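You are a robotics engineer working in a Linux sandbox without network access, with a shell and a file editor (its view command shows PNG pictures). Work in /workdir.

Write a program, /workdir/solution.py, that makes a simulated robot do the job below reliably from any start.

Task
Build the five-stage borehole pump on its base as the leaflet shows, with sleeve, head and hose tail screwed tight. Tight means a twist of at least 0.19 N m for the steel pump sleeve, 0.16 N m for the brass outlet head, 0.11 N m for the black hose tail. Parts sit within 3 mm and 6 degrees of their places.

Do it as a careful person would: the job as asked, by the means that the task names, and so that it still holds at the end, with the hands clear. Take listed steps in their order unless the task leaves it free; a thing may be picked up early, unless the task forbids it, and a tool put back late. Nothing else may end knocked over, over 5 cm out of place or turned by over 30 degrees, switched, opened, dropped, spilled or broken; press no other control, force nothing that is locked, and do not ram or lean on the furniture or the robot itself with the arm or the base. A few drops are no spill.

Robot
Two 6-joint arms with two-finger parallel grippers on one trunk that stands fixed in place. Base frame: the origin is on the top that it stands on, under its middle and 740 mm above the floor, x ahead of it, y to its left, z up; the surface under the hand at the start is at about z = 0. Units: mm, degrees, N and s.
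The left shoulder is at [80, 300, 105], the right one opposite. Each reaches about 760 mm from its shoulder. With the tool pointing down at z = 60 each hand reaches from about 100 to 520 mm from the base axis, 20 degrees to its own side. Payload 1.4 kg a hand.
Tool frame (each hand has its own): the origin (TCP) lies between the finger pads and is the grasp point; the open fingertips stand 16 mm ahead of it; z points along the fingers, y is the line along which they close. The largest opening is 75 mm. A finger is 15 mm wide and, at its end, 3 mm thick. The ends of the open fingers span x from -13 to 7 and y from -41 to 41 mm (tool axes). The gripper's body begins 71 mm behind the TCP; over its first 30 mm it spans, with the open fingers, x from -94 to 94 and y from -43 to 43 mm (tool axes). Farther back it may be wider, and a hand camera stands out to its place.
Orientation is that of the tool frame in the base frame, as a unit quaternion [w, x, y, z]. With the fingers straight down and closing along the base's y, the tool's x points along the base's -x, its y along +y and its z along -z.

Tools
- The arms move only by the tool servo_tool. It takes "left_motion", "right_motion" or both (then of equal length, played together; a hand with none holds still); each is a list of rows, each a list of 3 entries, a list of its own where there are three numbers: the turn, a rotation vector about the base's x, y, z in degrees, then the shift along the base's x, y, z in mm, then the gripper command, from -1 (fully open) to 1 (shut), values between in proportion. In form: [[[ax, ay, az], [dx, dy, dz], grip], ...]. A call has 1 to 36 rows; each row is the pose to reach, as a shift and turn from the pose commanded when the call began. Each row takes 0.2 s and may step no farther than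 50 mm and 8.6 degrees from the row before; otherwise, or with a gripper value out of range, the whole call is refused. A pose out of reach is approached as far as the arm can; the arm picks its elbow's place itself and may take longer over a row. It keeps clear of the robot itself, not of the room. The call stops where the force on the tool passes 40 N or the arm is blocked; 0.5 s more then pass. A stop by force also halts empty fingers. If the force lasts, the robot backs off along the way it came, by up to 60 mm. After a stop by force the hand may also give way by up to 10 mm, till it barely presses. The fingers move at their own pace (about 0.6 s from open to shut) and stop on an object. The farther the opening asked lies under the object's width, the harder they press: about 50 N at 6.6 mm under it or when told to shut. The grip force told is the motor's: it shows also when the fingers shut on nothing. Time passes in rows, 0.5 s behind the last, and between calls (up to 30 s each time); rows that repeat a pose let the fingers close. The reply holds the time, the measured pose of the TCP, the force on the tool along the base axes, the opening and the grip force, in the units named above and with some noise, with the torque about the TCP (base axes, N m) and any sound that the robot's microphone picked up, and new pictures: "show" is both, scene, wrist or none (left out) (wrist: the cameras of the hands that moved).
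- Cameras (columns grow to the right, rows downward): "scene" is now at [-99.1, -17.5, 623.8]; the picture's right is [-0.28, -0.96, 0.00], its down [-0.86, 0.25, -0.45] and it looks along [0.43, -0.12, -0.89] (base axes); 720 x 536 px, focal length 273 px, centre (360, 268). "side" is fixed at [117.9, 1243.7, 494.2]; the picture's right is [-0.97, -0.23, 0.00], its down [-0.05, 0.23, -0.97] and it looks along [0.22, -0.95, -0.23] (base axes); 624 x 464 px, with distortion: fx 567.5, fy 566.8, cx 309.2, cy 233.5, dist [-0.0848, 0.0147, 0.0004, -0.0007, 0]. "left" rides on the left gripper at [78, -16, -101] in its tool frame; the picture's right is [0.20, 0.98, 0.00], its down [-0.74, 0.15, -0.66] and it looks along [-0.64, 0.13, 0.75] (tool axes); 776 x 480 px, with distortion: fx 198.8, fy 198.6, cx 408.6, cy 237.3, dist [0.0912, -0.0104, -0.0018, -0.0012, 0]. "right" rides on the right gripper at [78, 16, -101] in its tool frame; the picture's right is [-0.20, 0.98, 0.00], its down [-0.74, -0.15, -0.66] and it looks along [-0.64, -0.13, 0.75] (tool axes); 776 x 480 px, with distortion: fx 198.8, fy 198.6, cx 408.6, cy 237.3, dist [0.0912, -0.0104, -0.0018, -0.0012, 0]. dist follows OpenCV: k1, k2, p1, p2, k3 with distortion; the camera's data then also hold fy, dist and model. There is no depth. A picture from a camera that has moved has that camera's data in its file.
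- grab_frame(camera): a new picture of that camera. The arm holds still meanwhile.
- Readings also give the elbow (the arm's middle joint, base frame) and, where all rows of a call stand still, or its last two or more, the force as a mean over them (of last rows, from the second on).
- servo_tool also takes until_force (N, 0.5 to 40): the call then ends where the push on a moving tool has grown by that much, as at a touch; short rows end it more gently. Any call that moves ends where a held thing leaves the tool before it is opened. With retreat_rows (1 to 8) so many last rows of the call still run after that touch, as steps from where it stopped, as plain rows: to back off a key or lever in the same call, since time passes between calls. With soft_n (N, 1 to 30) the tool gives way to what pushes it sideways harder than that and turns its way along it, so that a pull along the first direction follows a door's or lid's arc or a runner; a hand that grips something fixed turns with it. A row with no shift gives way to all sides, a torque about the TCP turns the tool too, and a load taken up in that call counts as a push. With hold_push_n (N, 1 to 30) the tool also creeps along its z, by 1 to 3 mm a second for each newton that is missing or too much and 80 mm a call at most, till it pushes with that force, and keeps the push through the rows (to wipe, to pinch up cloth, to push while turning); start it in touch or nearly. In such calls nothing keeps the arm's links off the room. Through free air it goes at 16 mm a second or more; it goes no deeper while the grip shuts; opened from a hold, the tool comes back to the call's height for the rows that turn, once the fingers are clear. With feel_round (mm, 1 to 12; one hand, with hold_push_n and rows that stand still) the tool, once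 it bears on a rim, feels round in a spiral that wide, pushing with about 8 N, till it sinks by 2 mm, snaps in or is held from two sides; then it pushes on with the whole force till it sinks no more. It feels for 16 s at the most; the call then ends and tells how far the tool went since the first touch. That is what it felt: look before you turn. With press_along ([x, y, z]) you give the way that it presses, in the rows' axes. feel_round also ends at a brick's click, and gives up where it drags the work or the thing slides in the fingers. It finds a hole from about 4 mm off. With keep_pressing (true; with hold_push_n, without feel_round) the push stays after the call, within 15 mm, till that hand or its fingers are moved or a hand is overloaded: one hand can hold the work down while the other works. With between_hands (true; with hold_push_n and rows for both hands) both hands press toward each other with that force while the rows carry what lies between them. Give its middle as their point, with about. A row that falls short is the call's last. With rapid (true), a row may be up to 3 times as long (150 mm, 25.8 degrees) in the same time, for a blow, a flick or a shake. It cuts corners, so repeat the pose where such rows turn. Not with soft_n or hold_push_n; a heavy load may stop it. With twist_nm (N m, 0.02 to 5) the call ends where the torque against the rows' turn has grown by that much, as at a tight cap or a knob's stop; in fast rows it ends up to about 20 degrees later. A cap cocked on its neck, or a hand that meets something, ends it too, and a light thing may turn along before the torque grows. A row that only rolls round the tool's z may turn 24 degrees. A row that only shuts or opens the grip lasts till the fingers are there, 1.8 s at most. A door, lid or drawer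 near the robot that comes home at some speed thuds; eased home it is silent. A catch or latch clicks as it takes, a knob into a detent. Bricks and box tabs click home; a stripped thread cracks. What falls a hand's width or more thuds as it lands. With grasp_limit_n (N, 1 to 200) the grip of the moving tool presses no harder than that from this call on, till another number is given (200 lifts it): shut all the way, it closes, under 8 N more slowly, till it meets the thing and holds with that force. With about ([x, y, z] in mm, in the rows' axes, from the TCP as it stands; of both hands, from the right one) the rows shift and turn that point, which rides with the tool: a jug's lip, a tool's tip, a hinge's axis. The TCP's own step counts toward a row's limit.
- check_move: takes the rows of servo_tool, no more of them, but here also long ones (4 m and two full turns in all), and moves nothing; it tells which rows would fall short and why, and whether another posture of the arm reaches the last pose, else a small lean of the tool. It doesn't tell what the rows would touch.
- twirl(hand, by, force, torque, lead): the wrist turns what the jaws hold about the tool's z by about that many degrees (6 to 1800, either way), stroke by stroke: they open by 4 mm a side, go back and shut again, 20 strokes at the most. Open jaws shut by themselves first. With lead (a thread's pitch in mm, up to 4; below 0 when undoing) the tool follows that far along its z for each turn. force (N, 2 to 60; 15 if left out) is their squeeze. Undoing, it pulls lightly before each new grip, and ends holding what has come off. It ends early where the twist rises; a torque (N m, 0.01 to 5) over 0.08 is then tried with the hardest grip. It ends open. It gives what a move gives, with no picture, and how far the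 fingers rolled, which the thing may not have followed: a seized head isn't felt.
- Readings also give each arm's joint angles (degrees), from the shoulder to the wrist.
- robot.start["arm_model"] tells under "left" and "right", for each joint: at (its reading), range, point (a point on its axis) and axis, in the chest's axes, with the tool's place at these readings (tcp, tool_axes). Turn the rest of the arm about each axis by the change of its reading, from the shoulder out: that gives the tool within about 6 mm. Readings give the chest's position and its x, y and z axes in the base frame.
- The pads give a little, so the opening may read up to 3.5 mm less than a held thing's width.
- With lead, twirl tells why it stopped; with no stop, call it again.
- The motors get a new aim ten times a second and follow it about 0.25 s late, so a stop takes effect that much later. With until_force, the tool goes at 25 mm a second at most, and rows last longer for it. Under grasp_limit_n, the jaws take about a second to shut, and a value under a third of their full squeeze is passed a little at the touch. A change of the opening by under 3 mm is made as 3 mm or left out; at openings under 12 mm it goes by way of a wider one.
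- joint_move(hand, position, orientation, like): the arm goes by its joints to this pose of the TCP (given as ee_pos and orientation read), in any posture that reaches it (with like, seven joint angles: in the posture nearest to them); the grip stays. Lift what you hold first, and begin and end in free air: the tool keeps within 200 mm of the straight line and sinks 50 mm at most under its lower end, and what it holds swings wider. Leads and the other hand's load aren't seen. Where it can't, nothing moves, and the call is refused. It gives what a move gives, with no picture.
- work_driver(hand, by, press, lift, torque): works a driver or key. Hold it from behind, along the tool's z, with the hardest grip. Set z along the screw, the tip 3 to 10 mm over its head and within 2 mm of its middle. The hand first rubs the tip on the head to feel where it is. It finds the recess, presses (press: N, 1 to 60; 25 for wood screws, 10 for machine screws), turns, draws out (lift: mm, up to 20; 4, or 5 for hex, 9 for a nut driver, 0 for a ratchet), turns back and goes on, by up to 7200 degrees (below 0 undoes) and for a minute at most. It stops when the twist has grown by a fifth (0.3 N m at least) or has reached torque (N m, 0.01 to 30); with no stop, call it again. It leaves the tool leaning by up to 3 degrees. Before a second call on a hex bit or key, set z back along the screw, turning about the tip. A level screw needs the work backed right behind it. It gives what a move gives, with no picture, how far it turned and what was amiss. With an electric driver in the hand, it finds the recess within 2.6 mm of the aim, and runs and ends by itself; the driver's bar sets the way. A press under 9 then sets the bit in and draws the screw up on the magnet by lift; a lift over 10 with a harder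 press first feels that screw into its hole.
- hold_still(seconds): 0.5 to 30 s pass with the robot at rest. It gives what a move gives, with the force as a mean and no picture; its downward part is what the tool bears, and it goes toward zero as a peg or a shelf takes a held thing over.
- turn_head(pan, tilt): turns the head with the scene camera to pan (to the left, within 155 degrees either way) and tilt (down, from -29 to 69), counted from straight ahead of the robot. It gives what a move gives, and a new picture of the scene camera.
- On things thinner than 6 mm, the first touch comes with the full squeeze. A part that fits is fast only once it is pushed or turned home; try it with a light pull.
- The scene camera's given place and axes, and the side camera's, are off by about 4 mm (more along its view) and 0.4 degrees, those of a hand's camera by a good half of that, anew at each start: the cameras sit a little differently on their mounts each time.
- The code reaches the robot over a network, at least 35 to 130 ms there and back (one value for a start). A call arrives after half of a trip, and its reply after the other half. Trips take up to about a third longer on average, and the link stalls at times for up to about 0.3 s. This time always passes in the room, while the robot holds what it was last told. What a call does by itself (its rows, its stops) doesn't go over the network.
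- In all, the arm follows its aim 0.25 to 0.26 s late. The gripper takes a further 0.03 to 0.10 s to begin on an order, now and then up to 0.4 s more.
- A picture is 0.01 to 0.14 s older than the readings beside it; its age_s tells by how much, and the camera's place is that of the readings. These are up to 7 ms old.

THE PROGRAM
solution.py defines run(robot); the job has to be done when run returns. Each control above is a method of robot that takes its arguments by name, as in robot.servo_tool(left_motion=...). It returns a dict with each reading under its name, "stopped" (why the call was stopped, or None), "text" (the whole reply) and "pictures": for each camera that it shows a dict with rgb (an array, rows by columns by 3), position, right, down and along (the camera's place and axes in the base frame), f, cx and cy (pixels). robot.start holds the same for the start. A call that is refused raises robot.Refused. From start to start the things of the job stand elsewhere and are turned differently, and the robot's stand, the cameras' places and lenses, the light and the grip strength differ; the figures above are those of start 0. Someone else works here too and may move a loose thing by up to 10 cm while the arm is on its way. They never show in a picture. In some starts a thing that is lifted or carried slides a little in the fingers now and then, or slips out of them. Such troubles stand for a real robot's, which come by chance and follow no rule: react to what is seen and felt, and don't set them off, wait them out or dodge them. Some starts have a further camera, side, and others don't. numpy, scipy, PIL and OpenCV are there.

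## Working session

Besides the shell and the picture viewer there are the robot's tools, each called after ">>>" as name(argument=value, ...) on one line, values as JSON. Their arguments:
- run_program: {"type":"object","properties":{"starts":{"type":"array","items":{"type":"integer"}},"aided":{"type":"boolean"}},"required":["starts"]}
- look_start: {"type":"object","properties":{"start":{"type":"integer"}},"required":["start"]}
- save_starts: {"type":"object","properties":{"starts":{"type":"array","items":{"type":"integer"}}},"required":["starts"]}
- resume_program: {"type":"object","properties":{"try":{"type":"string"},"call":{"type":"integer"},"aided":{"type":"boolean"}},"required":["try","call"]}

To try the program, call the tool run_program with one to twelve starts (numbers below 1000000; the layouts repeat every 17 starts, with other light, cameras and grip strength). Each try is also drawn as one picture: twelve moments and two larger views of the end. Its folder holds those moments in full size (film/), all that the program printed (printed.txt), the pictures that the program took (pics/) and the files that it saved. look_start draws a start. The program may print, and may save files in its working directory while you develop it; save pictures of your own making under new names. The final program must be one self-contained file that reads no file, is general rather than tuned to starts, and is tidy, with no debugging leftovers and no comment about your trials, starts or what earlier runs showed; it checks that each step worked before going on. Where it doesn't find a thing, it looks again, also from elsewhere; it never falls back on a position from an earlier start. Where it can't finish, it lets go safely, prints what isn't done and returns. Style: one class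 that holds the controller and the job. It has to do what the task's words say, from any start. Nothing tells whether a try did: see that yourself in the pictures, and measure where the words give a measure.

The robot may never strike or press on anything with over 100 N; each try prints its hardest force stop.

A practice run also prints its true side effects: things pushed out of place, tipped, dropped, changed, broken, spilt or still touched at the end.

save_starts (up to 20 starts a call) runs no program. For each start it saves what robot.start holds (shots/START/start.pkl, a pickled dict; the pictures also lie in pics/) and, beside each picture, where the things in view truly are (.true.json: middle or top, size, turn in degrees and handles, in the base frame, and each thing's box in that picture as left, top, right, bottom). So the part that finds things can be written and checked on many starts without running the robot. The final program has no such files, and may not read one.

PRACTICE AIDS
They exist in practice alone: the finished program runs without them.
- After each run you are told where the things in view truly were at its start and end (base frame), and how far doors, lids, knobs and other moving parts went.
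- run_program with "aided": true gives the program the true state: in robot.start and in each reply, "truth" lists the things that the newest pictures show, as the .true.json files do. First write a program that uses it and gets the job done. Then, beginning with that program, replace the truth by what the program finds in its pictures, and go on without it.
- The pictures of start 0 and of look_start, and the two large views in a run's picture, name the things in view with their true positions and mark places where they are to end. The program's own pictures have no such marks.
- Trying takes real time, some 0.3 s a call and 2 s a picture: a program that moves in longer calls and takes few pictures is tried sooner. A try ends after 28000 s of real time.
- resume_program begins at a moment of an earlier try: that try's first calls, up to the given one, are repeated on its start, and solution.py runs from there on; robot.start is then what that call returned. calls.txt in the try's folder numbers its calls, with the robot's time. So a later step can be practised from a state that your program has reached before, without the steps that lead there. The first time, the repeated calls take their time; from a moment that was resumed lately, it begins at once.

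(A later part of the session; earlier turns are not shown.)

```bash
cd /workdir/dev; cat src/d_job.py | head -420
```

```text
# ---------------------------------------------------------------- the job

STAGE = 19.0
HEXAGON_TOP = 162.5
# The leaflet's steps: each part, and the height of its foot in the finished pump.
STEPS = ([("strainer", 31.0)]
         + [(kind, SHAFT_FOOT + STAGE * k) for k in range(5) for kind in ("impeller", "diffuser")]
         + [("spider", SHAFT_FOOT + 5 * STAGE), ("sleeve", 60.5), ("head", 180.0), ("valve", 206.5), ("tail", 207.0)])
SEATS = dict(STEPS)

# How each part is held for fitting: the pads' height on it, its width there, and the tool's pitches, best first.
GRIPS = {
    "strainer": (26, 60, (44, 38, 50, 30)),
    "impeller": (18, 16.5, (40, 34, 48, 28)),
    "diffuser": (14, 54, (42, 36, 48, 30)),
    "spider": (11, 54, (40, 34, 48, 28)),
    "sleeve": (62, 60, (60, 70, 80, 90, 100, 110)),
    "head": (22, 60, (44, 38, 52, 32)),
    "valve": (23, 12, (40, 34, 48)),
    "tail": (33, 23, (44, 36, 52)),
}
# The height at which a part that has fallen over is taken by its full width.
WAISTS = {"strainer": 15, "impeller": 4, "diffuser": 7, "spider": 9, "head": 14, "valve": 4, "tail": 7}
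# The pads' heights and pitches at which a sleeve that is hemmed in can be taken by one end.
SLEEVE_ENDS = ((105, 45), (105, 60), (105, 75), (22, 105), (22, 120), (22, 135))
# How each threaded part is turned: the pads' height, its width there, the squeeze (N), the twist asked for (N m).
THREADS = {"sleeve": (108, 60, 32, 0.19), "head": (21.5, 60, 32, 0.16), "tail": (13, 41, 40, 0.11)}
RUNS = {"sleeve": 5.0, "head": 4.0, "tail": 4.0}  # how far each sinks as it is screwed home
THREAD_TURNS = 3.0
LOOSE_ON_TOP = ("spider", "valve")  # nothing holds them till the next part covers them
WORKPLACE = 460.0  # how far to either side of the pump the bench belongs to this job
FREE_SLIDE = 55.0  # how far a part that the hand can take no lower may slide down its guide
HARDEST = 200  # lifts the limit on the squeeze
CLOSE_LOOK = 3.0  # the score of a part that a hand's camera has seen from near by
LEANING = 10.0  # N on the hand, beyond which it has met something
# Moves of the first three joints that lift the hand, as a way round what stands on the bench.
DETOURS = np.array([(0, 0, 0), (0, -7, 0), (0, -15, 0), (0, -25, 20), (0, -28, 0), (0, -45, 25),
                    (0, -7, -20), (12, -7, 0), (-12, -7, 0)]) @ np.eye(3, 6)
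SWINGS = (0, 30, -30, 60, -60, 80, -80, 120, -120, 95, -95, 108, -108)  # of the hand, from pointing outward
TRUNK = (0, 0, 55, 700)  # the robot's own, as a post: x, y, radius, top
BENCH = np.mgrid[100:600:10, -520:530:10, 0:1].transpose(1, 2, 3, 0)[:, :, 0].astype(float)


def hold(pads, pitch):
    """The tool's frame in the frame of the part that it holds."""
    return pose(UP * pads - leaning(pitch) @ PAD, leaning(pitch))


def end_for_end(kind):
    return pose(UP * height(kind), rot([180, 0, 0]))


def squared(frame):
    """A held part's frame in the tool's, with its axis put midway between the pads and parallel to them."""
    axis = unit(frame[:3, 2] * [1, 0, 1])
    return pose(frame[:3, 3] * [1, 0, 1], np.c_[np.cross([0, 1, 0], axis), [0, 1, 0], axis])


def jaws(opening):
    return float(np.clip(1 - 2 * opening / FULL_OPENING, -1, 1))


def fallen(part):
    return part.kind != "sleeve" and tilt_of(part.frame) > 55


def spot_of(part):
    """The place on the bench under the part's middle."""
    return middle(part.kind, part.frame) * [1, 1, 0]


def apart(part, other):
    return norm(spot_of(part) - spot_of(other))


def footprint(part):
    """Upright posts that enclose a loose part."""
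    kind = part.kind
    count = 1 + int(np.ceil((height(kind) * norm(part.frame[:2, 2]) - 1) / 26))
    spots = apply(part.frame, UP * np.linspace(0, height(kind), count)[:, None])
    return [(*spot[:2], radius(kind) + 2, rims(kind, part.frame)[..., 2].max()) for spot in spots]


def off_bench(points, hand):
    """Whether the hand's points, as placed, keep the fingertips and the bulk of the hand off the bench."""
    return points[:, 2].min() > 1 and points[hand[:, 2] < -30, 2].min() > 7


def fused(measures, frame, slack):
    """The shift and turn from a frame that best agree with some measures of it, each a frame and its weight."""
    weight, pull = np.diag(1 / np.array(slack) ** 2), np.zeros(6)
    for seen, trust in filter(None, measures):
        weight, pull = weight + trust, pull + trust @ offset(seen, frame)
    return np.linalg.solve(weight, pull)


class PumpBuilder:
    def __init__(self, robot):
        self.robot = robot
        self.arms = [make_arm(name, robot.start) for name in ("left", "right")]
        self.base = None
        self.built = list(BARE_BASE)  # what is known to sit on the pump, each with the height of its foot
        self.in_doubt = False  # the next part may be on the pump already
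        self.fell = False  # something was heard to fall, perhaps off the pump
        self.reversed = False  # the sleeve has proved to be on upside down
        self.spins = 0  # how often in a row a part has been turned without coming tight
        self.top_end = None  # which way the sleeve's top points on the bench, once that is known
        self.parts = []  # the loose parts on the bench
        self.backdrop, self.furniture = None, []  # the fixed things round the bench, in the scene picture and as posts
        self.bare = np.zeros(BENCH.shape[:2])  # how far round each spot the bench shows bare
        self.dropped = set()  # kinds of part that may lie any way up
        self.misses = []  # where a part was expected and not seen
        self.last_seen = []  # where the part that is wanted now was, before it went missing
        self.failures = []  # joints from which a grasp failed

    # ------------------------------------------------------------ moving

    def call(self, tool, **arguments):
        try:
            reply = getattr(self.robot, tool)(**arguments)
        except self.robot.Refused as reason:
            raise RuntimeError(f"the robot refused: {reason}") from reason
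        self.fell |= "thud" in str(reply.get("heard"))
        return reply

    def play(self, commands, **options):
        """Sends each arm its list of joint commands as tool rows. False if the robot stopped early."""
        count = max(len(rows) for _, rows in commands)
        tracks = [np.array([arm.aim] + rows + rows[-1:] * (count - len(rows))) for arm, rows in commands]
        pieces = np.ones(count, int)
        for (arm, _), track in zip(commands, tracks):
            tools = [chain(arm, joints)[0] for joints in track]
            steps = np.array([offset(last, first) for first, last in zip(tools, tools[1:])])
            need = np.maximum(norm(steps[:, :3], axis=1) / 45, norm(steps[:, 3:], axis=1) / 7.8)
            pieces = np.maximum(pieces, np.ceil(need).astype(int))
        tracks = [np.vstack([np.linspace(*ends, n + 1)[1:] for *ends, n in zip(track, track[1:], pieces)])
                  for track in tracks]
        return all(self.send([(arm, track[first:first + 36]) for (arm, _), track in zip(commands, tracks)], options)
                   for first in range(0, pieces.sum(), 36))

    def send(self, commands, options):
        """Makes one call of the servo, and checks that what the hands held is still there."""
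        motions = {}
        for arm, rows in commands:
            steps = [offset(chain(arm, joints)[0], chain(arm, arm.aim)[0]) for joints in rows]
            motions[arm.name + "_motion"] = [[step[3:].tolist(), step[:3].tolist(), arm.grip] for step in steps]
        reply = self.call("servo_tool", **motions, **options)
        for arm in self.arms:
            read_arm(arm, reply)
        for arm, rows in commands:
            arm.aim = command_for(arm, arm.joints, 0) if reply["stopped"] else rows[-1]
        for arm in self.arms:
            if arm.held and arm.opening < arm.held.width - 4.5:
                self.dropped.add(arm.held.kind)
                self.last_seen = [tool_at(arm)[:3, 3] * [1, 1, 0]]
                self.in_doubt |= self.at_pump(tool_at(arm), 80)
                arm.held = None
                raise RuntimeError("a part slipped out of the fingers")
        return not reply["stopped"]

    def drive(self, paths, pace=32.0, touching=False):
        """Moves arms through joint waypoints at pace mm a row, leading each joint by its friction.

        In free air, what an arm falls short by is learnt as its sag. False if an arm didn't get there.
        """
        commands, senses = [], []
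        for arm, path in paths:
            rows, last, reached, sense = [], arm.joints, arm.joints, np.zeros(6)
            for goal in path:
                moves = abs(goal - reached) > 0.15
                sense = np.where(moves, np.sign(goal - reached), sense)
                reached = np.where(moves, goal, reached)
                step = offset(chain(arm, goal)[0], chain(arm, last)[0])
                count = int(max(norm(step[:3]), 5 * norm(step[3:]), 4 * abs(goal - last).max()) / pace) + 1
                shares = list(np.arange(1, count + 1) / count)
                if goal is path[-1] and pace > 12:
                    shares.insert(-1, 1 - 0.3 / count)
                rows += [command_for(arm, last + (goal - last) * share, sense) for share in shares]
                last = goal
            commands.append((arm, rows + rows[-1:]))
            senses.append(sense)
        done = self.play(commands)
        for (arm, path), sense in zip(paths, senses) if done and not touching else ():
            miss = path[-1] - arm.joints
            if norm(arm.force) > LEANING:
                done = False
            elif abs(miss).max() > 4:
                arm.aim, done = command_for(arm, arm.joints, 0), False
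            else:
                arm.aim = arm.aim - (0.7 * miss - 0.5 * np.clip(miss, -0.35, 0.35)) * (sense != 0)
        return done

    def glide(self, arm, *targets, pace=16.0, touching=False):
        """Takes the tool along straight lines through the targets. False if it can't."""
        path, last, joints = [], tool_at(arm), arm.joints
        for target in targets:
            step = offset(target, last)
            count = int(max(norm(step[:3]) / 25, norm(step[3:]) / 8)) + 1
            for k in range(1, count + 1):
                joints = joints_for(arm, nudged(last, step * k / count), joints, margin=1.5)
                if joints is None:
                    return False
                path.append(joints)
            last = target
        return self.drive([(arm, path)], pace, touching)

    def ease(self, arm, **options):
        """Takes the strain off the joints where they stand."""
        self.play([(arm, [command_for(arm, arm.joints, 0)] * (5 if options else 3))], **options)

    def set_jaws(self, arm, opening, **options):
        arm.grip = jaws(opening)
        self.ease(arm, **options)

    def posts(self, without=None):
        """Everything that stands on the bench, as upright posts."""
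        posts = [TRUNK] + self.furniture
        for x, y, _ in (arm.points[0] + arm.shift for arm in self.arms):
            posts += [(x, y, 62, 165), (x, y - 70, 47, 70), (x, y + 70, 47, 70)]
        if self.base is not None:
            spot = self.base[:2, 3]
            posts += [(x, y, 19, 12) for x, y, _ in apply(self.base, box(*[[-44, -15, 15, 44]] * 2, [0]))]
            posts += [(*spot, 41, 32), (*spot, 33, SHAFT_FOOT)]
            posts += [(*spot, radius(kind) + 1, z + height(kind)) for kind, z in self.built[1:]]
        return np.array(posts + [post for part in self.parts if part is not without for post in footprint(part)])

    def other(self, arm):
        return self.arms[arm is self.arms[0]]

    def obstacles(self, arm, without=None):
        other = self.other(arm)
        return self.posts(without), cKDTree(arm_points(other, other.joints, FULL_OPENING))

    def room(self, arm, joints, obstacles, opening=None):
        """The least gap round the arm at these joints."""
        points = arm_points(arm, joints, opening or (arm.opening if arm.held else FULL_OPENING))
        posts, other = obstacles
        between = other.query(points, distance_upper_bound=90)[0].min()
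        return min(clearance(points, posts), points[:, 2].min() + 15, between - 25)

    def route(self, arm, goal):
        """The shortest of a few ways to the goal that keeps clear of everything, or else the one that does so best.

        Returns its waypoints and about how much room it lacks.
        """
        obstacles, start = self.obstacles(arm), arm.joints
        ends = [(end, self.room(arm, end, obstacles) - 1) for end in (start, goal)]
        tighter_first = 1 if ends[0][1] < ends[1][1] else -1
        ways = [[start, start + out, goal + back, goal] for out in DETOURS for back in DETOURS]
        ways = [np.clip(way, arm.limits[:, 0] + 1, arm.limits[:, 1] - 1) for way in ways]
        least, path = np.inf, []
        for way in sorted(ways, key=lambda way: norm(np.diff(way, axis=0), axis=1).sum()):
            legs = [(first, last) for first, last in zip(way, way[1:]) if abs(last - first).max() > 0]
            steps = [np.linspace(first, last, int(abs(last - first).max() / 3) + 2)[1:] for first, last in legs]
            lack = 0
            for joints in [joints for leg in steps for joints in leg][::tighter_first]:
                enough = min(22, *(room + abs(joints - end).max() for end, room in ends))
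                lack += max(enough - self.room(arm, joints, obstacles), 0) ** 4
                if lack >= least:
                    break
            if lack < least:
                least, path = lack, [last for _, last in legs]
            if least == 0:
                break
        return path or [goal], least ** 0.25

    def travel(self, arm, goal):
        """Moves to the goal, going on once more if the arm falls short in free air. False if it doesn't get there."""
        for _ in range(2):
            if self.drive([(arm, self.route(arm, goal)[0])]):
                return True
            if norm(arm.force) > LEANING:
                self.ease(arm)
                break
        return False

    def park(self, *arms):
        for arm in arms or sorted(self.arms, key=lambda arm: abs(arm.joints - PARKED).max()):
            if abs(arm.joints - PARKED).max() > 4:
                self.travel(arm, PARKED)

    # ------------------------------------------------------------ looking

    def look(self, arm=None):
        """A new picture of a hand's camera or the scene's, with the robot masked out."""
        name = arm.name if arm else "scene"
        picture = self.call("grab_frame", camera=name)["pictures"][name]
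        view = make_view(picture, tool_at(arm) @ arm.mount if arm else None)
        for other in self.arms:
            blocks = [apply(tool_at(other), filled(block)) for block in hand_blocks(other, other.opening)]
            for block in blocks[:-2] if other is arm else blocks + link_blocks(other):
                paint(view.hidden, view, block, 2)
        return view

    def find_fingers(self, arm):
        """Corrects the camera's mount by where it sees the fingers."""
        view = self.look(arm)
        view.frame, view.hidden = arm.mount, 0 * view.hidden
        sides = [strokes(FINGER_EDGE * [1, side, 1] + [0, side * arm.opening / 2, 0], 1.2) for side in (-1, 1)]
        found = find(view, SimpleNamespace(fixed=np.vstack(sides)), np.eye(4), [2.5, 2.5, 2.5, 0.05, 0.05, 0.05])
        if found.score > 0.5:
            arm.mount = inv(found.frame) @ arm.mount

    def facing(self, arm):
        return bearing(self.base[:3, 3] - arm.points[0])

    def nearest_first(self, spot):
        return sorted(self.arms, key=lambda arm: norm(arm.points[0] - spot))

    def peer(self, arm, spot, back, level, pitch, swing=0, enough=25):
        """Takes the hand to where its camera sees the spot, if it can stand there with enough room."""
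        toward, obstacles = bearing(spot - arm.points[0]) + swing, self.obstacles(arm)
        for more in (0, 8, 16):
            axes = rot(UP * toward) @ leaning(pitch + more)
            joints = joints_for(arm, pose(spot - back * heading(toward) + UP * level, axes))
            if joints is not None and self.room(arm, joints, obstacles) > enough:
                return self.travel(arm, joints)
        return False

    def learn_arm(self, arm):
        """Looks at the base from several poses, to find how far the arm's joints are off their readings."""
        looks = [(150, 170, 30, 0), (80, 130, 42, -35), (80, 130, 42, 35), (200, 75, 30, 0), (70, 110, 55, 0),
                 (75, 195, 32, 0), (170, 200, 30, 25), (170, 200, 30, -25), (110, 200, 35, 0)]
        anchor, model = self.base @ pose(UP * 50), shape([(kind, z - 50) for kind, z in BARE_BASE])
        for look in looks:
            if len(arm.sights) >= 6 or not self.peer(arm, self.base[:3, 3], *look, enough=20 if arm.sights else 45):
                continue
            view = self.look(arm)
            for part in self.parts:
                paint_part(view.hidden, view, part.kind, part.frame)
            if len(arm.sights) < 2:
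                found = find(view, model, anchor, [18, 18, 18, 5, 5, 5], box(*[[-5, 0, 5]] * 3), 12)
            else:
                found = find(view, model, anchor, [6, 6, 6, 2, 2, 2], tries=8)
            if found.score > 0.44:
                spread = inv(found.weight) + np.diag([1, 1, 1, 0.3, 0.3, 0.3]) ** 2
                root = np.linalg.cholesky(inv(spread)).T
                arm.sights.append((arm.joints, inv(view.frame) @ found.frame, anchor, root))
                calibrate(arm)
        self.park(arm)

    def remaining(self):
        return STEPS[len(self.built) - len(BARE_BASE):]

    def loose(self, kind):
        return [part for part in self.parts if part.kind == kind]

    def forget(self, part):
        self.parts = [other for other in self.parts if other is not part]

    def belief(self, part):
        """A find's score, lessened far from the pump and where such a part was looked for in vain."""
        spot = spot_of(part)
        misses = sum(kind == part.kind and norm(place - spot) < 20 for kind, place in self.misses)
        return part.score - 0.36 * misses - max(abs(spot[1] - self.base[1, 3]) - WORKPLACE, 0) / 200

    def claim(self, part):
        """A find's claim to its place. The sleeve's is stronger, as its sheen can look like other parts."""
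        return self.belief(part) - 0.9 + (part.kind == "sleeve")

    def map_of(self, found):
        """Those of the finds that are likely, are needed and don't stand in the place of a better one."""
        wanted, parts, taken = [kind for kind, _ in self.remaining()], [], [TRUNK] + self.furniture
        for part in sorted(found, key=self.claim, reverse=True):
            likely = part.kind in wanted and self.belief(part) > (0.7 if part.kind in self.dropped else 0.9)
            if likely and clearance(spot_of(part)[None], np.array(taken)) > 0.5 * radius(part.kind):
                wanted.remove(part.kind)
                parts.append(part)
                taken += footprint(part)
        return parts

    def survey(self, arm=None):
        """Brings the map of loose parts up to date from a new picture; what that doesn't show stays as it was."""
        view = self.look(arm)
        for kind, z in self.built:
            paint_part(view.hidden, view, kind, self.base @ pose(UP * z), 1)
        paint(view.hidden, view, apply(self.base, box([-57, 57], [-57, 57], [0, 8])))
        paint(view.hidden, view, box([-60, 50], [-50, 50], [0, 50]))
        rows, columns = view.hidden.shape
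        ground = on_level(view, np.mgrid[:rows:4, :columns:4].transpose(1, 2, 0)[..., ::-1], 10)
        near = np.min([norm(ground[..., :2] - other.points[0][:2], axis=2) for other in self.arms], 0) < 720
        near &= (ground[..., 0] > 20) & (abs(ground[..., 1] - self.base[1, 3]) < 600)
        near &= norm(ground - view.frame[:3, 3], axis=2) < 2 * view.frame[2, 3]
        region = cv2.resize(near.astype(np.uint8), None, fx=4, fy=4)[:rows, :columns]
        wood = bare_wood(view)
        if arm:
            for x, y, size, top in self.furniture:
                paint(region, view, box([x - size, x + size], [y - size, y + size], [0, top]), value=0)
        else:
            region *= 1 - self.backdrop
            bare = sample(wood.astype(np.float32), project(view, BENCH)) > 0.3
            self.bare = 10 * cv2.distanceTransform(np.pad(bare, 1).astype(np.uint8), cv2.DIST_L2, 5)[1:-1, 1:-1]
        clutter = np.where(view.hidden, 0.3, ~wood).astype(np.float32)
        found = [part for kind in sorted({kind for kind, _ in self.remaining()})
                 for part in spot_parts(view, kind, region, clutter, kind == "sleeve" or kind in self.dropped)]
        for part in found:  # from afar a small part's lies look alike, so it is upright till known to be otherwise
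            if part.kind != "sleeve":
                known = (old.frame for old in self.loose(part.kind) if fallen(old) and apart(old, part) < 16)
                part.frame = next(known, resting(part.kind, spot_of(part)))
        view.hidden |= 1 - region
        found += [part for part in self.parts if part.score == CLOSE_LOOK
                  or visible(view, project(view, rims(part.kind, part.frame))).mean() < 0.85]
        small = [part for part in found if part.kind != "sleeve"]
        maps = [self.map_of(small + [part]) for part in found if part.kind == "sleeve"] + [self.map_of(small)]
        self.parts = max(maps, key=lambda parts: sum(map(self.claim, parts)))

    def search(self, kind):
        """Looks for a part from the head and then, till one shows, from the hands."""
        self.park()
        self.survey()
        behind = self.base[:3, 3] + 150 * unit(self.base[:3, 3] + [100, 0, 0])
        for spot in [*self.last_seen, behind, *box([450, 250], [0, 250, -250, 480, -480], [0])]:
            for arm in self.nearest_first(spot)[:1 + (spot is behind)]:
                swings = () if self.loose(kind) else (0, 30, -30, 55, -55)
                if any(self.peer(arm, spot, 140, 200, 12, swing) for swing in swings):
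                    self.survey(arm)
                    self.park(arm)

    def locate(self, arm, part, slack):
        """The part as the hand's camera sees it, or None. One that may have fallen is tried in all its lies."""
```

```bash
cd /workdir/dev; cat src/d_job.py | tail -n +421
```

```text
        view, kind = self.look(arm), part.kind
        tipped = 3 if kind in self.dropped and kind != "sleeve" else 0.5

        def seen(frame):
            askew = slack / 2 if abs(frame[2, 2]) < 0.9 else 0.01
            turns = UP * np.array([-8, -4, 0, 4, 8] if askew > 2.5 else [0])[:, None]
            return find_part(view, kind, frame, [slack, slack, 2, tipped, tipped, askew], turns)

        found = [seen(part.frame)]
        if slack > 5 and not self.at_pump(part.frame) and (kind in self.dropped or found[0].score < 0.5):
            trials = [resting(kind, middle(kind, part.frame), *lie) for lie in lies(kind)]
            trials.sort(key=lambda frame: -match_map(view, lone(kind), frame, 36).max())
            found += [seen(frame) for k, frame in enumerate(trials) if k < 3 or abs(frame[2, 2]) > 0.99]
        best = max(found, key=lambda result: result.score + 0.03 * (result is found[0]))
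        return best if best.score + 0.3 * min(likeness(view, kind, best.frame), 0.8) > 0.6 else None

    def note(self, part):
        """Maps a part that a hand has seen from near by, as lying on the bench or on the base's plate."""
        on_plate = abs(apply(inv(self.base), spot_of(part))[:2]).max() < 60
        frame = pose(UP * (8 * on_plate - rims(part.kind, part.frame)[..., 2].min())) @ part.frame
        self.parts.append(SimpleNamespace(kind=part.kind, frame=frame, score=CLOSE_LOOK))

    def study(self, part):
        """Has a hand look at a part from near by and maps it anew. False if it doesn't show there."""
        spot = spot_of(part)
        for arm in self.nearest_first(spot):
            if any(self.peer(arm, spot, back, 100, 30, swing) for back, swing in product((50, 110), SWINGS[:5])):
                if seen := self.locate(arm, part, 10):
                    self.forget(part)
                    self.note(seen)
                    return True
        return False

    # ------------------------------------------------------------ picking up and setting down

    def grasps(self, part, choices):
        """Ways to take the part, each with its cost. choices: (arm, the pads' height, pitch, cost)."""
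        kind, posts = part.kind, self.posts(without=part)
        width = 2 * radius(kind) if fallen(part) else GRIPS[kind][1]
        opening = min(width + 20, FULL_OPENING)
        least = 65 if kind in self.dropped and not fallen(part) else 40
        if self.at_pump(part.frame):
            least = max(least, self.top() + 15 - part.frame[2, 3])
        ends = [np.eye(4), end_for_end(kind)][:1 + (kind == "sleeve")]
        if kind == "sleeve" and self.top_end is not None:
            ends = [end for end in ends if (part.frame @ end)[:3, 2] @ self.top_end > -0.3]
        ways = []
        for arm, pads, pitch, cost in choices:
            hand, obstacles = hand_points(arm, opening), self.obstacles(arm, part)
            for end, spin in product(ends, range(0, 360, 10)):
                grip = end @ spun(spin) @ hold(pads, pitch)
                tool = part.frame @ grip
                points = apply(tool, hand)
                if abs(tool[2, 1]) > 0.6 or not off_bench(points, hand) or clearance(points, posts) < 2:
                    continue
                low = joints_for(arm, tool)
                rise = max(least, rims(kind, part.frame)[..., 2].max() - apply(tool, PAD)[2] + 32)
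                high = None if low is None else joints_for(arm, pose(UP * rise) @ tool, low)
                if high is None:
                    continue
                room = min(self.room(arm, low, obstacles, opening), self.room(arm, high, obstacles, FULL_OPENING))
                strain = max(abs(low[3]) - 70, 0) + abs(low[4] - 90) / 6 + abs(low[5]) / 10 + max(50 - high[2], 0) / 3
                strain += norm(tool[:2, 3] - arm.points[0][:2]) / 40 + 60 * abs(tool[2, 1]) + 3 * max(16 - room, 0)
                strain += 15 * sum(abs(high - joints).max() < 8 for joints in self.failures)
                if room > 2:
                    ways.append(SimpleNamespace(arm=arm, part=part, grip=grip, end=end, width=width, opening=opening,
                                                high=high, rise=rise, cost=cost + strain, stuck=False))
        return ways

    def easiest(self, ways):
        """The easiest grasp with a clear way to it, with a liking for parts that the growing pump will hide."""
        def cost(way):
            beyond = way.part.frame[:2, 3] - self.base[:2, 3]
            return way.cost - 40 * (beyond[0] > 20 and norm(beyond) < 210)

        best, least = None, np.inf
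        for way in sorted(ways, key=cost)[:15]:
            if cost(way) < least and (total := cost(way) + 2 * self.route(way.arm, way.high)[1]) < least:
                best, least = way, total
        return best

    def fitters(self, kind, seat):
        """The holds with which this part can be fitted, each with a cost."""
        low, (pads, _, pitches) = seat + 45 * (kind == "sleeve"), GRIPS[kind]
        poses = [(self.top() + 22, 0), (low, 0)]
        if kind == "impeller":
            poses += list(product((low, self.top()), (-32, 32)))
        choices = []
        for arm, (rank, pitch) in product(self.arms, enumerate(pitches)):
            tools = (self.over_base(arm, *where) @ hold(pads, pitch) for where in poses)
            if all(joints_for(arm, tool) is not None for tool in tools):
                choices.append((arm, pads, pitch, 6 * rank + norm(self.base[:2, 3] - arm.points[0][:2]) / 40))
        return choices

    def movers(self, part, cost=35):
        """The holds with which this part can at least be moved, or be stood up if it has fallen over."""
        pads, _, pitches = GRIPS[part.kind]
        if fallen(part):
            waist = min(WAISTS[part.kind], height(part.kind) - 10.5 * (tilt_of(part.frame) > 160))
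            holds = [(waist, side * pitch, pitch) for side in (1, -1) for pitch in range(40, 181, 6)]
        elif part.kind == "sleeve":
            holds = [(pads, pitch, cost) for pitch in pitches] + [(*end, cost + 25) for end in SLEEVE_ENDS]
        else:
            holds = [(pads, pitch, cost) for pitch in (52, 45, 35, 25, 15, 5)]
        return [(arm, *way) for arm in self.arms for way in holds]

    def settle(self, arm, grasp):
        """Brings the open hand the last few millimetres to where it is to grip."""
        for _ in range(4):
            self.glide(arm, grasp, pace=4, touching=True)
            miss = offset(tool_at(arm), grasp)
            if norm(miss[:2]) < 2.5 and abs(miss[2]) < 1.5:
                break

    def hover(self, way):
        """Brings the open hand over the part, by sight. False if the part isn't there or needs another grasp."""
        arm, part = way.arm, way.part
        for slack in (10, 4, 4):
            seen = self.locate(arm, part, slack)
            if seen is None:
                self.misses.append((part.kind, spot_of(part)))
                return False
            alike = seen.frame[:3, 2] @ part.frame[:3, 2] > 0.9
            tipping = np.cross(part.frame[:3, 2], seen.frame[:3, 2])
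            part.frame = pose(seen.frame[:3, 3], rot(np.degrees(tipping)) @ part.frame[:3, :3])
            grasp = part.frame @ way.grip
            above = pose(UP * way.rise) @ grasp
            if not alike or any(joints_for(arm, tool, arm.joints, 1.5) is None for tool in (grasp, above)):
                self.note(seen)
                return False
            if norm(offset(above, tool_at(arm))[:2]) < 5:
                break
            self.glide(arm, above)
        return True

    def pick(self, way):
        """Takes the part and lifts it. False, with the hand empty and above the part, if that fails."""
        arm, part = way.arm, way.part
        arm.grip = jaws(FULL_OPENING)
        self.failures.append(way.high)
        ready = self.travel(arm, way.high) and self.hover(way)
        self.forget(part)
        self.last_seen = [spot_of(part)]
        if not ready:
            return False
        grasp = part.frame @ way.grip
        arm.grip = jaws(way.opening)
        self.glide(arm, pose(UP * 18) @ grasp, pose(UP * 8) @ grasp)
        self.settle(arm, grasp)
        self.set_jaws(arm, 0)
        if abs(arm.opening - way.width + 1.5) < 4:
            frame = squared(inv(tool_at(arm)) @ part.frame @ way.end)
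            arm.held = SimpleNamespace(kind=part.kind, width=min(arm.opening, way.width - 1), frame=frame)
            self.glide(arm, pose(UP * 15) @ grasp, pace=6, touching=True)
            self.glide(arm, pose(UP * way.rise) @ grasp, touching=self.at_pump(part.frame))
            if tool_at(arm)[2, 3] > grasp[2, 3] + way.rise / 2:
                self.failures.pop()
                return True
            way.stuck = True
        self.misses.append((part.kind, spot_of(part)))
        arm.held = None
        self.set_jaws(arm, FULL_OPENING)
        self.glide(arm, pose(UP * way.rise) @ grasp)
        return False

    def clear_spots(self, holder, takers):
        """Places on the bench with room for the held part, well apart, those handiest for the arms first."""
        kind, spots, posts = holder.held.kind, BENCH.reshape(-1, 3), self.posts()
        gaps = np.minimum((norm(spots[:, None, :2] - posts[:, :2], axis=2) - posts[:, 2]).min(1), self.bare.ravel() + 8)
        gaps -= max(radius(kind), height(kind) / 2)
        reach = np.min([norm(spots - arm.points[0], axis=1) for arm in takers], 0)
        stretch = np.maximum(norm(spots - holder.points[0], axis=1) - 480, 0)
        order, chosen = np.argsort(abs(reach - 370) / 6 + stretch / 3 - np.minimum(gaps, 60)), []
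        for spot in spots[order[gaps[order] > 12]]:
            if all(norm(spot - other) > 35 for other in chosen):
                chosen.append(spot)
                yield spot

    def releases(self, arm, takers):
        """Poses in which the hand can leave its part on the bench, upright ones first, each with how it will lie."""
        kind, obstacles, hand = arm.held.kind, self.obstacles(arm), hand_points(arm, FULL_OPENING)
        sides = [(sign * (tilt + more), sign * tilt)
                 for tilt in TILTS[kind] for more in (0, 5, -5, 10, -10, 20, -20) for sign in (1, -1)]
        tipping = 0 if kind == "sleeve" else bearing((height(kind) / 2, radius(kind)))
        flops = [(sign * tilt, 0) for tilt in np.arange(10, tipping - 1, 10) for sign in (1, -1)]
        for tilt, rest in [(0, 0)] + flops + sides:
            if not off_bench(apply(resting(kind, (0, 0), tilt) @ inv(arm.held.frame), hand), hand):
                continue
            for spot in islice(self.clear_spots(arm, takers), 120):
                for swing in SWINGS[::-1] if rest else SWINGS:
                    toward = bearing(spot - arm.points[0]) + swing
                    frame = resting(kind, spot, tilt, toward)
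                    tool = frame @ inv(arm.held.frame)
                    if abs(apply(tool, hand)[:, 1] - self.base[1, 3]).max() > WORKPLACE + 40:
                        continue
                    low = joints_for(arm, tool, margin=6)
                    if low is None or self.room(arm, low, obstacles, FULL_OPENING) < 12:
                        continue
                    high = joints_for(arm, pose(UP * 50) @ tool, low, margin=6)
                    if high is not None:
                        yield frame, high, SimpleNamespace(kind=kind, frame=resting(kind, spot, rest, toward), score=2)
                        if not rest:
                            break

    def set_down(self, arm, fitters=()):
        """Puts the held part on a clear place of the bench, from where it is easy to go on with it."""
        kind, options, arm.local = arm.held.kind, [], np.zeros(3)
        known = kind == "sleeve" and self.top_end is not None
        for frame, high, part in islice(self.releases(arm, [fitter[0] for fitter in fitters] or [arm]), 30):
            if known:
                self.top_end = part.frame[:3, 2]
            ways = self.grasps(part, fitters if fitters and not fallen(part) else self.movers(part))
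            cost = min((way.cost for way in ways), default=200) + 150 * fallen(part)
            options.append((cost + len(options), frame, high, part))
            if min(option[0] for option in options) < (245 if fallen(part) else 35 if fitters else 60) + len(options):
                break
        if not options:
            raise RuntimeError("there is no room to set a part down")
        _, frame, high, part = min(options, key=lambda option: option[0])
        if known:
            self.top_end = part.frame[:3, 2]
        if not self.travel(arm, high):
            raise RuntimeError("the arm was stopped on its way")
        self.check_hold(arm, self.look(arm), 2.5)
        tool = frame @ inv(arm.held.frame)
        if not self.glide(arm, pose(UP * 12) @ tool) and tool_at(arm)[2, 3] > tool[2, 3] + 25:
            self.bare[norm(BENCH - spot_of(part), axis=2) < 100] = 0
            raise RuntimeError("the hand doesn't get down to the bench")
        self.glide(arm, pose(UP * -5) @ tool, pace=4, touching=True)
        self.let_go(arm)
        self.glide(arm, pose(UP * 50) @ tool)
        self.parts.append(part)
        self.in_doubt = False

    def make_room(self, part):
        """A grasp of a loose part that keeps the hand from this one, or None. The bench round it is kept free."""
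        others, self.parts = [other for other in self.parts if other is not part], [part]
        ways = self.grasps(part, self.movers(part))
        self.parts += others
        self.bare[norm(BENCH - part.frame[:3, 3], axis=2) < 170] = 0
        for way in sorted(ways, key=lambda way: way.cost)[:12]:
            hand = apply(part.frame @ way.grip, hand_points(way.arm, way.opening))
            for other in (other for other in others if clearance(hand, np.array(footprint(other))) < 3):
                if moves := self.grasps(other, self.movers(other)):
                    return self.easiest(moves)
        return None

    def fetch(self, kind, seat):
        """Gets a part into a hand that can fit it, by way of a better place or lie on the bench if need be."""
        fitters = self.fitters(kind, seat)
        for attempt in range(10):
            self.search(kind)
            wanted = self.loose(kind)
            if not wanted:
                self.in_doubt = True
                raise RuntimeError("it is nowhere to be seen")
            direct = [way for part in wanted if not fallen(part) for way in self.grasps(part, fitters)]
            way = self.easiest(direct)
            if way is None or way.cost > 55:
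                relays = [way for part in wanted for way in self.grasps(part, self.movers(part, 50 + 10 * attempt))]
                way = self.easiest(direct + relays)
            if way is None and wanted[0].score < CLOSE_LOOK and self.study(wanted[0]):
                continue
            way = way or self.make_room(wanted[0])
            if way is None:
                self.forget(wanted[0])
                self.misses.append((kind, spot_of(wanted[0])))
            elif self.pick(way):
                if any(way is other for other in direct):
                    return way.arm
                self.set_down(way.arm, fitters if way.part.kind == kind else ())
        raise RuntimeError("it can't be picked up")
```

```bash
cd /workdir/dev; cat src/e_job.py | head -290
```

```text
    # ------------------------------------------------------------ fitting

    def top(self):
        return max(z + height(kind) for kind, z in self.built)

    def at_pump(self, frame, reach=45):
        return bool(norm((frame - self.base)[:2, 3]) < reach)

    def over_base(self, arm, level, swing=0.0):
        """The frame of a part on the pump's axis, turned to suit this arm."""
        return pose(self.base[:3, 3] + UP * level) @ spun(self.facing(arm) + swing)

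    def part_at(self, arm):
        return tool_at(arm) @ arm.held.frame

    def level(self, arm):
        """The height of the held part's foot."""
        return self.part_at(arm)[2, 3]

    def swing(self, arm):
        """How far the hand is turned about the pump's axis from facing it."""
        return bearing(rot(-UP * (self.facing(arm) + 90)) @ tool_at(arm)[:3, 1])

    def tool_for(self, arm, level, swing=0.0, aside=(0, 0)):
        """The tool's frame that puts the held part upright on the pump's axis."""
        return pose((*aside, 0)) @ self.over_base(arm, level, swing) @ inv(arm.held.frame)

    def check_hold(self, arm, view, slack):
        """Corrects the part's place in the hand by the hand's own picture, searching wider if it matches badly."""
        frame, view.frame = view.frame, arm.mount
        pivot = pose(UP * apply(inv(arm.held.frame), PAD)[2])
        model, best = shape([(arm.held.kind, -pivot[2, 3])]), None
        for reach, turns in ((slack, (0, -2 * slack, 2 * slack)), (5, range(-30, 31, 5))):
            found = find(view, model, arm.held.frame @ pivot, [reach, 0.3, reach, 0.2, max(turns) / 2, 0.2],
                         [(0, turn, 0) for turn in turns], 8)
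            best = found if best is None or found.score > best.score + 0.06 else best
            if best.score > 0.45:
                break
        view.frame = frame
        if best.score > 0.3:
            arm.held.frame = squared(best.frame @ inv(pivot))

    def watch_pose(self, watcher, arm, level):
        """Joints at which the other hand's camera sees the seat from the side, or None."""
        poses = [joints_for(arm, self.tool_for(arm, level + rise, swing))
                 for rise, swing in ((20, 0), (0, -34), (0, 34), (-60, 0))]
        worker = [arm_points(arm, joints, FULL_OPENING) for joints in [arm.joints] + poses if joints is not None]
        obstacles = self.posts(), cKDTree(np.vstack(worker))
        side = np.sign(self.facing(watcher) - self.facing(arm))
        aims = (32, 44), (-32, 44), (32, 56), (0, 44)
        for far, angle, (askew, pitch) in product((170, 210, 260, 330), (90, 75, 105, 60), aims):
            sight = self.facing(arm) + side * angle
            axes = rot(UP * (sight - side * askew)) @ leaning(pitch)
            camera = self.base[:3, 3] + UP * (level + 0.2 * far) - far * heading(sight)
            joints = joints_for(watcher, pose(camera - axes @ watcher.mount[:3, 3], axes))
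            if joints is not None and self.room(watcher, joints, obstacles) > 28:
                return joints
        return None

    def mark(self, level):
        """A model of what shows of the pump below this height, with its origin there."""
        shown = [(kind, z - level) for kind, z in self.built if z + height(kind) > level - 110 and kind != "valve"]
        if any(kind == "sleeve" for kind, _ in shown):
            shown = [(kind, z) for kind, z in shown if kind in THREADS]
        return shape(shown)

    def compare(self, view, kind, part, level):
        """Where a part that was found in a view lies against the pump there, and the weight of that; or None."""
        gate = self.base @ pose(UP * level)
        paint_part(view.hidden, view, kind, part.frame, 2)
        view.field = None
        mark = find(view, self.mark(level), gate, [2.5, 2.5, 2.5, 0.4, 0.4, 0.01], tries=8)
        if min(part.score, mark.score) < 0.3:
            return None
        ray = np.r_[unit(gate[:3, 3] - view.frame[:3, 3]), 0, 0, 0]
        spread = inv(part.weight) + inv(mark.weight) + 25 * np.outer(ray, ray)
        return gate @ inv(mark.frame) @ part.frame, inv(spread + np.diag([0.15, 0.15, 0.3, 0.3, 0.3, 9]) ** 2)

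    def sight(self, arm, eyes, level):
        """Measures the held part against the pump at this height, and corrects the arm by that."""
        kind, measures = arm.held.kind, []
        for eye in eyes:
            view = self.look(eye)
            if eye is arm:
                self.check_hold(arm, view, 1.5)
                part = SimpleNamespace(frame=self.part_at(arm), score=1, weight=np.diag([25, 25, 4, 0.2, 0.2, 1]))
            else:
                part = find(view, lone(kind), self.part_at(arm), [2.5, 2.5, 2.5, 1.5, 1.5, 0.01], tries=8)
            measures.append(self.compare(view, kind, part, level))
        step = fused(measures, self.part_at(arm), [3, 3, 3, 1.5, 1.5, 0.01])
        arm.held.frame = squared(inv(tool_at(arm)) @ nudged(self.part_at(arm), np.r_[0, 0, 0, step[3:]]))
        arm.local = arm.local + step[:3]

    def watchers(self, arm, level):
        """Takes the other hand to where it sees the pump at this height. Returns the hands that watch."""
        watcher = self.other(arm)
        post = self.watch_pose(watcher, arm, level)
        return [arm, watcher] if post is not None and self.travel(watcher, post) else [arm]

    def bring(self, arm, rim):
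        """Takes the held part to above the pump. Returns the hands that watch the rim."""
        top = self.top()
        self.check_hold(arm, self.look(arm), 2.5)
        overs = [self.over_base(arm, top + 24) @ pose(axes=rot([0, -lean, 0])) for lean in (0, 5, 10, 15)]
        goals = [joints for over in overs if (joints := joints_for(arm, over @ inv(arm.held.frame))) is not None]
        if not goals or not self.travel(arm, goals[0]):
            raise RuntimeError("the hand can't bring it over the pump")
        eyes = self.watchers(arm, rim)
        self.check_hold(arm, self.look(arm), 2.5)
        self.glide(arm, self.tool_for(arm, top + 12))
        self.sight(arm, eyes if rim > top - 30 else [arm], top)
        return eyes

    def off_axis(self, arm, aside=(0, 0)):
        return norm((self.part_at(arm) - self.base)[:2, 3] - aside)

    def centre(self, arm, eyes, rim, aside=(0, 0)):
        """Holds the part just over a rim and lines it up by sight."""
        for _ in range(3):
            if not any(self.glide(arm, self.tool_for(arm, rim + 5, aside=aside), pace=5) for _ in range(2)):
                raise RuntimeError("the hand can't hold it square")
            self.sight(arm, eyes, rim)
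            if self.off_axis(arm, aside) < 1.3:
                break

    def enter(self, arm, eyes, rim, rest):
        """Pecks with the held part at a rim till its foot gets past it, on the way to where it is to rest.

        The head and the tail have no shaft to guide them and tip in the fingers if they catch the rim, so they are
        pressed less and are looked at again.
        """
        unguided, depth = arm.held.kind in ("head", "tail"), min(5, (rim - rest) / 2.5)
        for attempt in range(12):
            aside = 0.3 * max(attempt - 2, 0) * heading(137 * attempt) - heading(self.facing(arm))
            aside = aside[:2] * (0.5 if unguided else 1)
            self.centre(arm, eyes, rim, aside)
            self.glide(arm, self.tool_for(arm, rim - depth - (5 if unguided else 8), 0, aside), pace=3, touching=True)
            if unguided:
                self.sight(arm, eyes, rim)
            square = not unguided or self.off_axis(arm) < 2 and tilt_of(self.part_at(arm)) < 4
            if self.level(arm) < max(rim - depth, self.lowest(arm, rest)) and square:
                return True
        return False

    def key(self, arm):
        """Turns the impeller to and fro on the shaft's shoulder till it drops onto the hexagon."""
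        for swing in (0, 11, 22, 33, 12, -6, -17, -28, -36, -14, 8, 28, 0):
            self.glide(arm, self.tool_for(arm, HEXAGON_TOP - 11, swing), pace=8, touching=True)
            if self.level(arm) < HEXAGON_TOP - 5:
                return True
        return False

    def lowest(self, arm, seat):
        """How low the hand can take the part, with its palm clear of the shaft and its camera of the bench."""
        if arm.held.kind != "sleeve":
            tool = self.tool_for(arm, 0)
            return max(seat, SHAFT_TOP - tool[2, 3] - min(62 / max(-tool[2, 2], 0.1), 86))
        for level in np.arange(seat, seat + FREE_SLIDE, 5):
            tool = self.tool_for(arm, level)
            camera = apply(tool, hand_blocks(arm, 60)[-2])
            if joints_for(arm, tool) is not None and clearance(camera, self.posts()) > 10:
                return level
        return seat + FREE_SLIDE

    def lower(self, arm, seat, press=5):
        """Guides the part down to its seat, or as far as the hand can, easing it off where it catches."""
        goal, swing, stalls = self.lowest(arm, seat), self.swing(arm), 0
        press *= goal == seat
        while self.level(arm) > goal + 2.5 and stalls < 6:
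            before, stride = self.level(arm), 12 if stalls else 28
            aside = -(1 + stalls / 3) * heading(self.facing(arm) + 40 * (stalls % 3 - 1) * (stalls > 0))[:2]
            if stalls:
                swing += np.clip(15 * self.twist(arm), -4, 4) if arm.held.kind == "impeller" else -8 * np.sign(swing)
                self.glide(arm, self.tool_for(arm, before + 4, swing, aside), pace=5, touching=True)
            self.glide(arm, self.tool_for(arm, max(goal - press, before - stride), swing, aside), pace=6, touching=True)
            stalls = stalls + 1 if self.level(arm) > before - 3 else 0
        return stalls < 6

    def fit_part(self, arm, rest):
        """Puts the held part on the pump and lets go of it. Returns the hands that can see it there."""
        kind, top = arm.held.kind, self.top()
        rim = {"strainer": SHAFT_FOOT, "diffuser": rest + 8.3, "tail": SEATS["head"] + height("head")}.get(kind, top)
        eyes = self.bring(arm, rim)
        if self.fell and self.built[-1][0] in LOOSE_ON_TOP:
            raise RuntimeError("something has fallen")
        self.in_doubt = True
        if rim < top and not self.lower(arm, rim + 12, 0):
            raise RuntimeError("it doesn't go over the shaft")
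        if not self.enter(arm, eyes, rim, rest):
            raise RuntimeError("it doesn't find its way in")
        if kind == "impeller" and not self.key(arm):
            raise RuntimeError("it doesn't take the hexagon")
        if not self.lower(arm, rest) and self.level(arm) > rest + FREE_SLIDE:
            raise RuntimeError("it doesn't slide home")
        self.let_go(arm)
        if kind == "valve":  # the fingertips may have dipped into the head's neck
            self.glide(arm, pose(UP * 12) @ tool_at(arm), pace=6, touching=True)
        self.back_off(arm)
        return eyes

    def let_go(self, arm):
        width, arm.held = arm.held.width, None
        self.set_jaws(arm, width + 25)

    def back_off(self, arm):
        """Draws the open hand away from the pump."""
        tool = tool_at(arm)
        back, across = -unit(tool[:3, 2] * [1, 1, 0]), tool[:3, 1]
        for rise, lean in ((14, 0), (10, 6), (6, 12), (6, 20), (50, 0)):
            first = np.r_[UP * max(4, rise / 4) + back * 20, -across * lean / 4]
            if self.glide(arm, nudged(tool, first), nudged(tool, np.r_[UP * rise + back * 70, -across * lean])):
                break
        arm.local = np.zeros(3)

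    def draw_off(self, arm):
        """Lifts the held part straight off the pump. False if it doesn't come."""
        clear, stalls = self.top() + 8, 0
        while self.level(arm) < clear and stalls < 4:
            before, part = self.level(arm), self.over_base(arm, self.level(arm), 0.6 * self.swing(arm))
            if tilt_of(self.part_at(arm)) > 8:
                part = self.part_at(arm)
            pull = min(25, clear + 8 - before) + 12 * stalls
            self.glide(arm, pose(UP * pull) @ part @ inv(arm.held.frame), pace=6, touching=True)
            stalls += self.level(arm) < before + 3
        return self.level(arm) > self.top() + 2

    def sits(self, part, level):
        return (part is not None and abs(part.frame[2, 3] - level) < 2.8 and tilt_of(part.frame) < 4
                and self.at_pump(part.frame, 3))

    def strays(self, view, kind, rest, least):
        """Matches better than least for a part that hangs on the pump above its seat, or sits cocked."""
        tips = box(*[[-30, -15, 0, 15, 30]] * 2, [0])
        found = [find_part(view, kind, self.base @ pose(UP * level), [5, 5, 6, 15, 15, 0.01], tips)
                 for level in np.arange(rest, max(self.top(), rest) + 10, 15)]
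        return [part for part in found
                if part.score > least and part.frame[2, 3] > rest - 3 and likeness(view, kind, part.frame) > 0.5]

    def measure(self, view, kind, part, rest):
        """Like compare, for a part that was let go. A match that is too low has slid onto the part below."""
        seen = self.compare(view, kind, part, rest + min(height(kind), 30))
        if seen is None or seen[0][2, 3] < rest - RUNS.get(kind, 0) - 4.5:
            return None
        frame, weight = seen
        if kind == "head":  # the thread that shows is the best gauge of its height
            frame[2, 3] = SEATS[kind] + thread_showing(view, part.frame)
            weight[2, 2] += 10
        return frame, weight

    def inspect(self, kind, rest, eyes=()):
        """The part as the hands' cameras see it on the pump, or None if it isn't there.

        eyes are the hands that saw it put there. Without them the hands go to look, and only a clear sight counts.
        """
        place, clear, faint, strays, best = self.base @ pose(UP * rest), [], [], [], 0
        model = shape([(kind, 0)], [(name, z - rest) for name, z in self.built[-2:]])
        looks = [(self.base[:3, 3], back, rest + height(kind) + 25, 38) for back in (110, 160, 220)]
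        for eye in eyes or [arm for arm in self.arms if any(self.peer(arm, *look) for look in looks)]:
            view = self.look(eye)
            part = find(view, model, place, [3, 3, 4, 2, 2, 0.01], tries=8)
            plain = part.score > 0.52 and likeness(view, kind, part.frame) > 0.25
            if not plain or part.score < 0.68:
                strays += self.strays(view, kind, rest, max(part.score + 0.05, 0.48))
            (clear if plain else faint).append(self.measure(view, kind, part, rest))
            best = max(best, part.score * bool(plain and clear[-1]))
        stray = max(strays, key=lambda stray: stray.score, default=None)
        if stray and stray.score > best + 0.1 or not any(clear + faint if eyes else clear):
            return stray
        frame = nudged(place, fused(clear if any(clear) else faint, place, [2, 2, 9, 5, 5, 0.01]))
        return SimpleNamespace(kind=kind, frame=frame, score=CLOSE_LOOK)

    # ------------------------------------------------------------ screwing

    def stroke_plan(self, kind, lift=6):
        """The arm, hold and swing that turn the part farthest in one stroke, and can then lift it that much."""
        level = SEATS[kind] + RUNS[kind]
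        for swing, arm, pitch in product((50, 42, 34, 26), self.nearest_first(self.base[:3, 3]), (46, 52, 58)):
            grip = hold(THREADS[kind][0], pitch)
            poses = [(level + 6, -swing), (level + 6, swing), (level + lift, 0)]
            if all(joints_for(arm, self.over_base(arm, *where) @ grip, margin=6) is not None for where in poses):
                return arm, grip, swing
        raise RuntimeError("no hand can turn it")

    def reach_round(self, arm, grip, swing, opening):
        """Brings the open hand round the uppermost part of the pump."""
        level = self.built[-1][1]
        gate, tool = self.base @ pose(UP * level), self.over_base(arm, level, swing) @ grip
        joints = joints_for(arm, pose(UP * 6 - 50 * heading(self.facing(arm) + swing)) @ tool, margin=2)
        arm.grip = jaws(FULL_OPENING)
        if joints is None or not self.travel(arm, joints):
```

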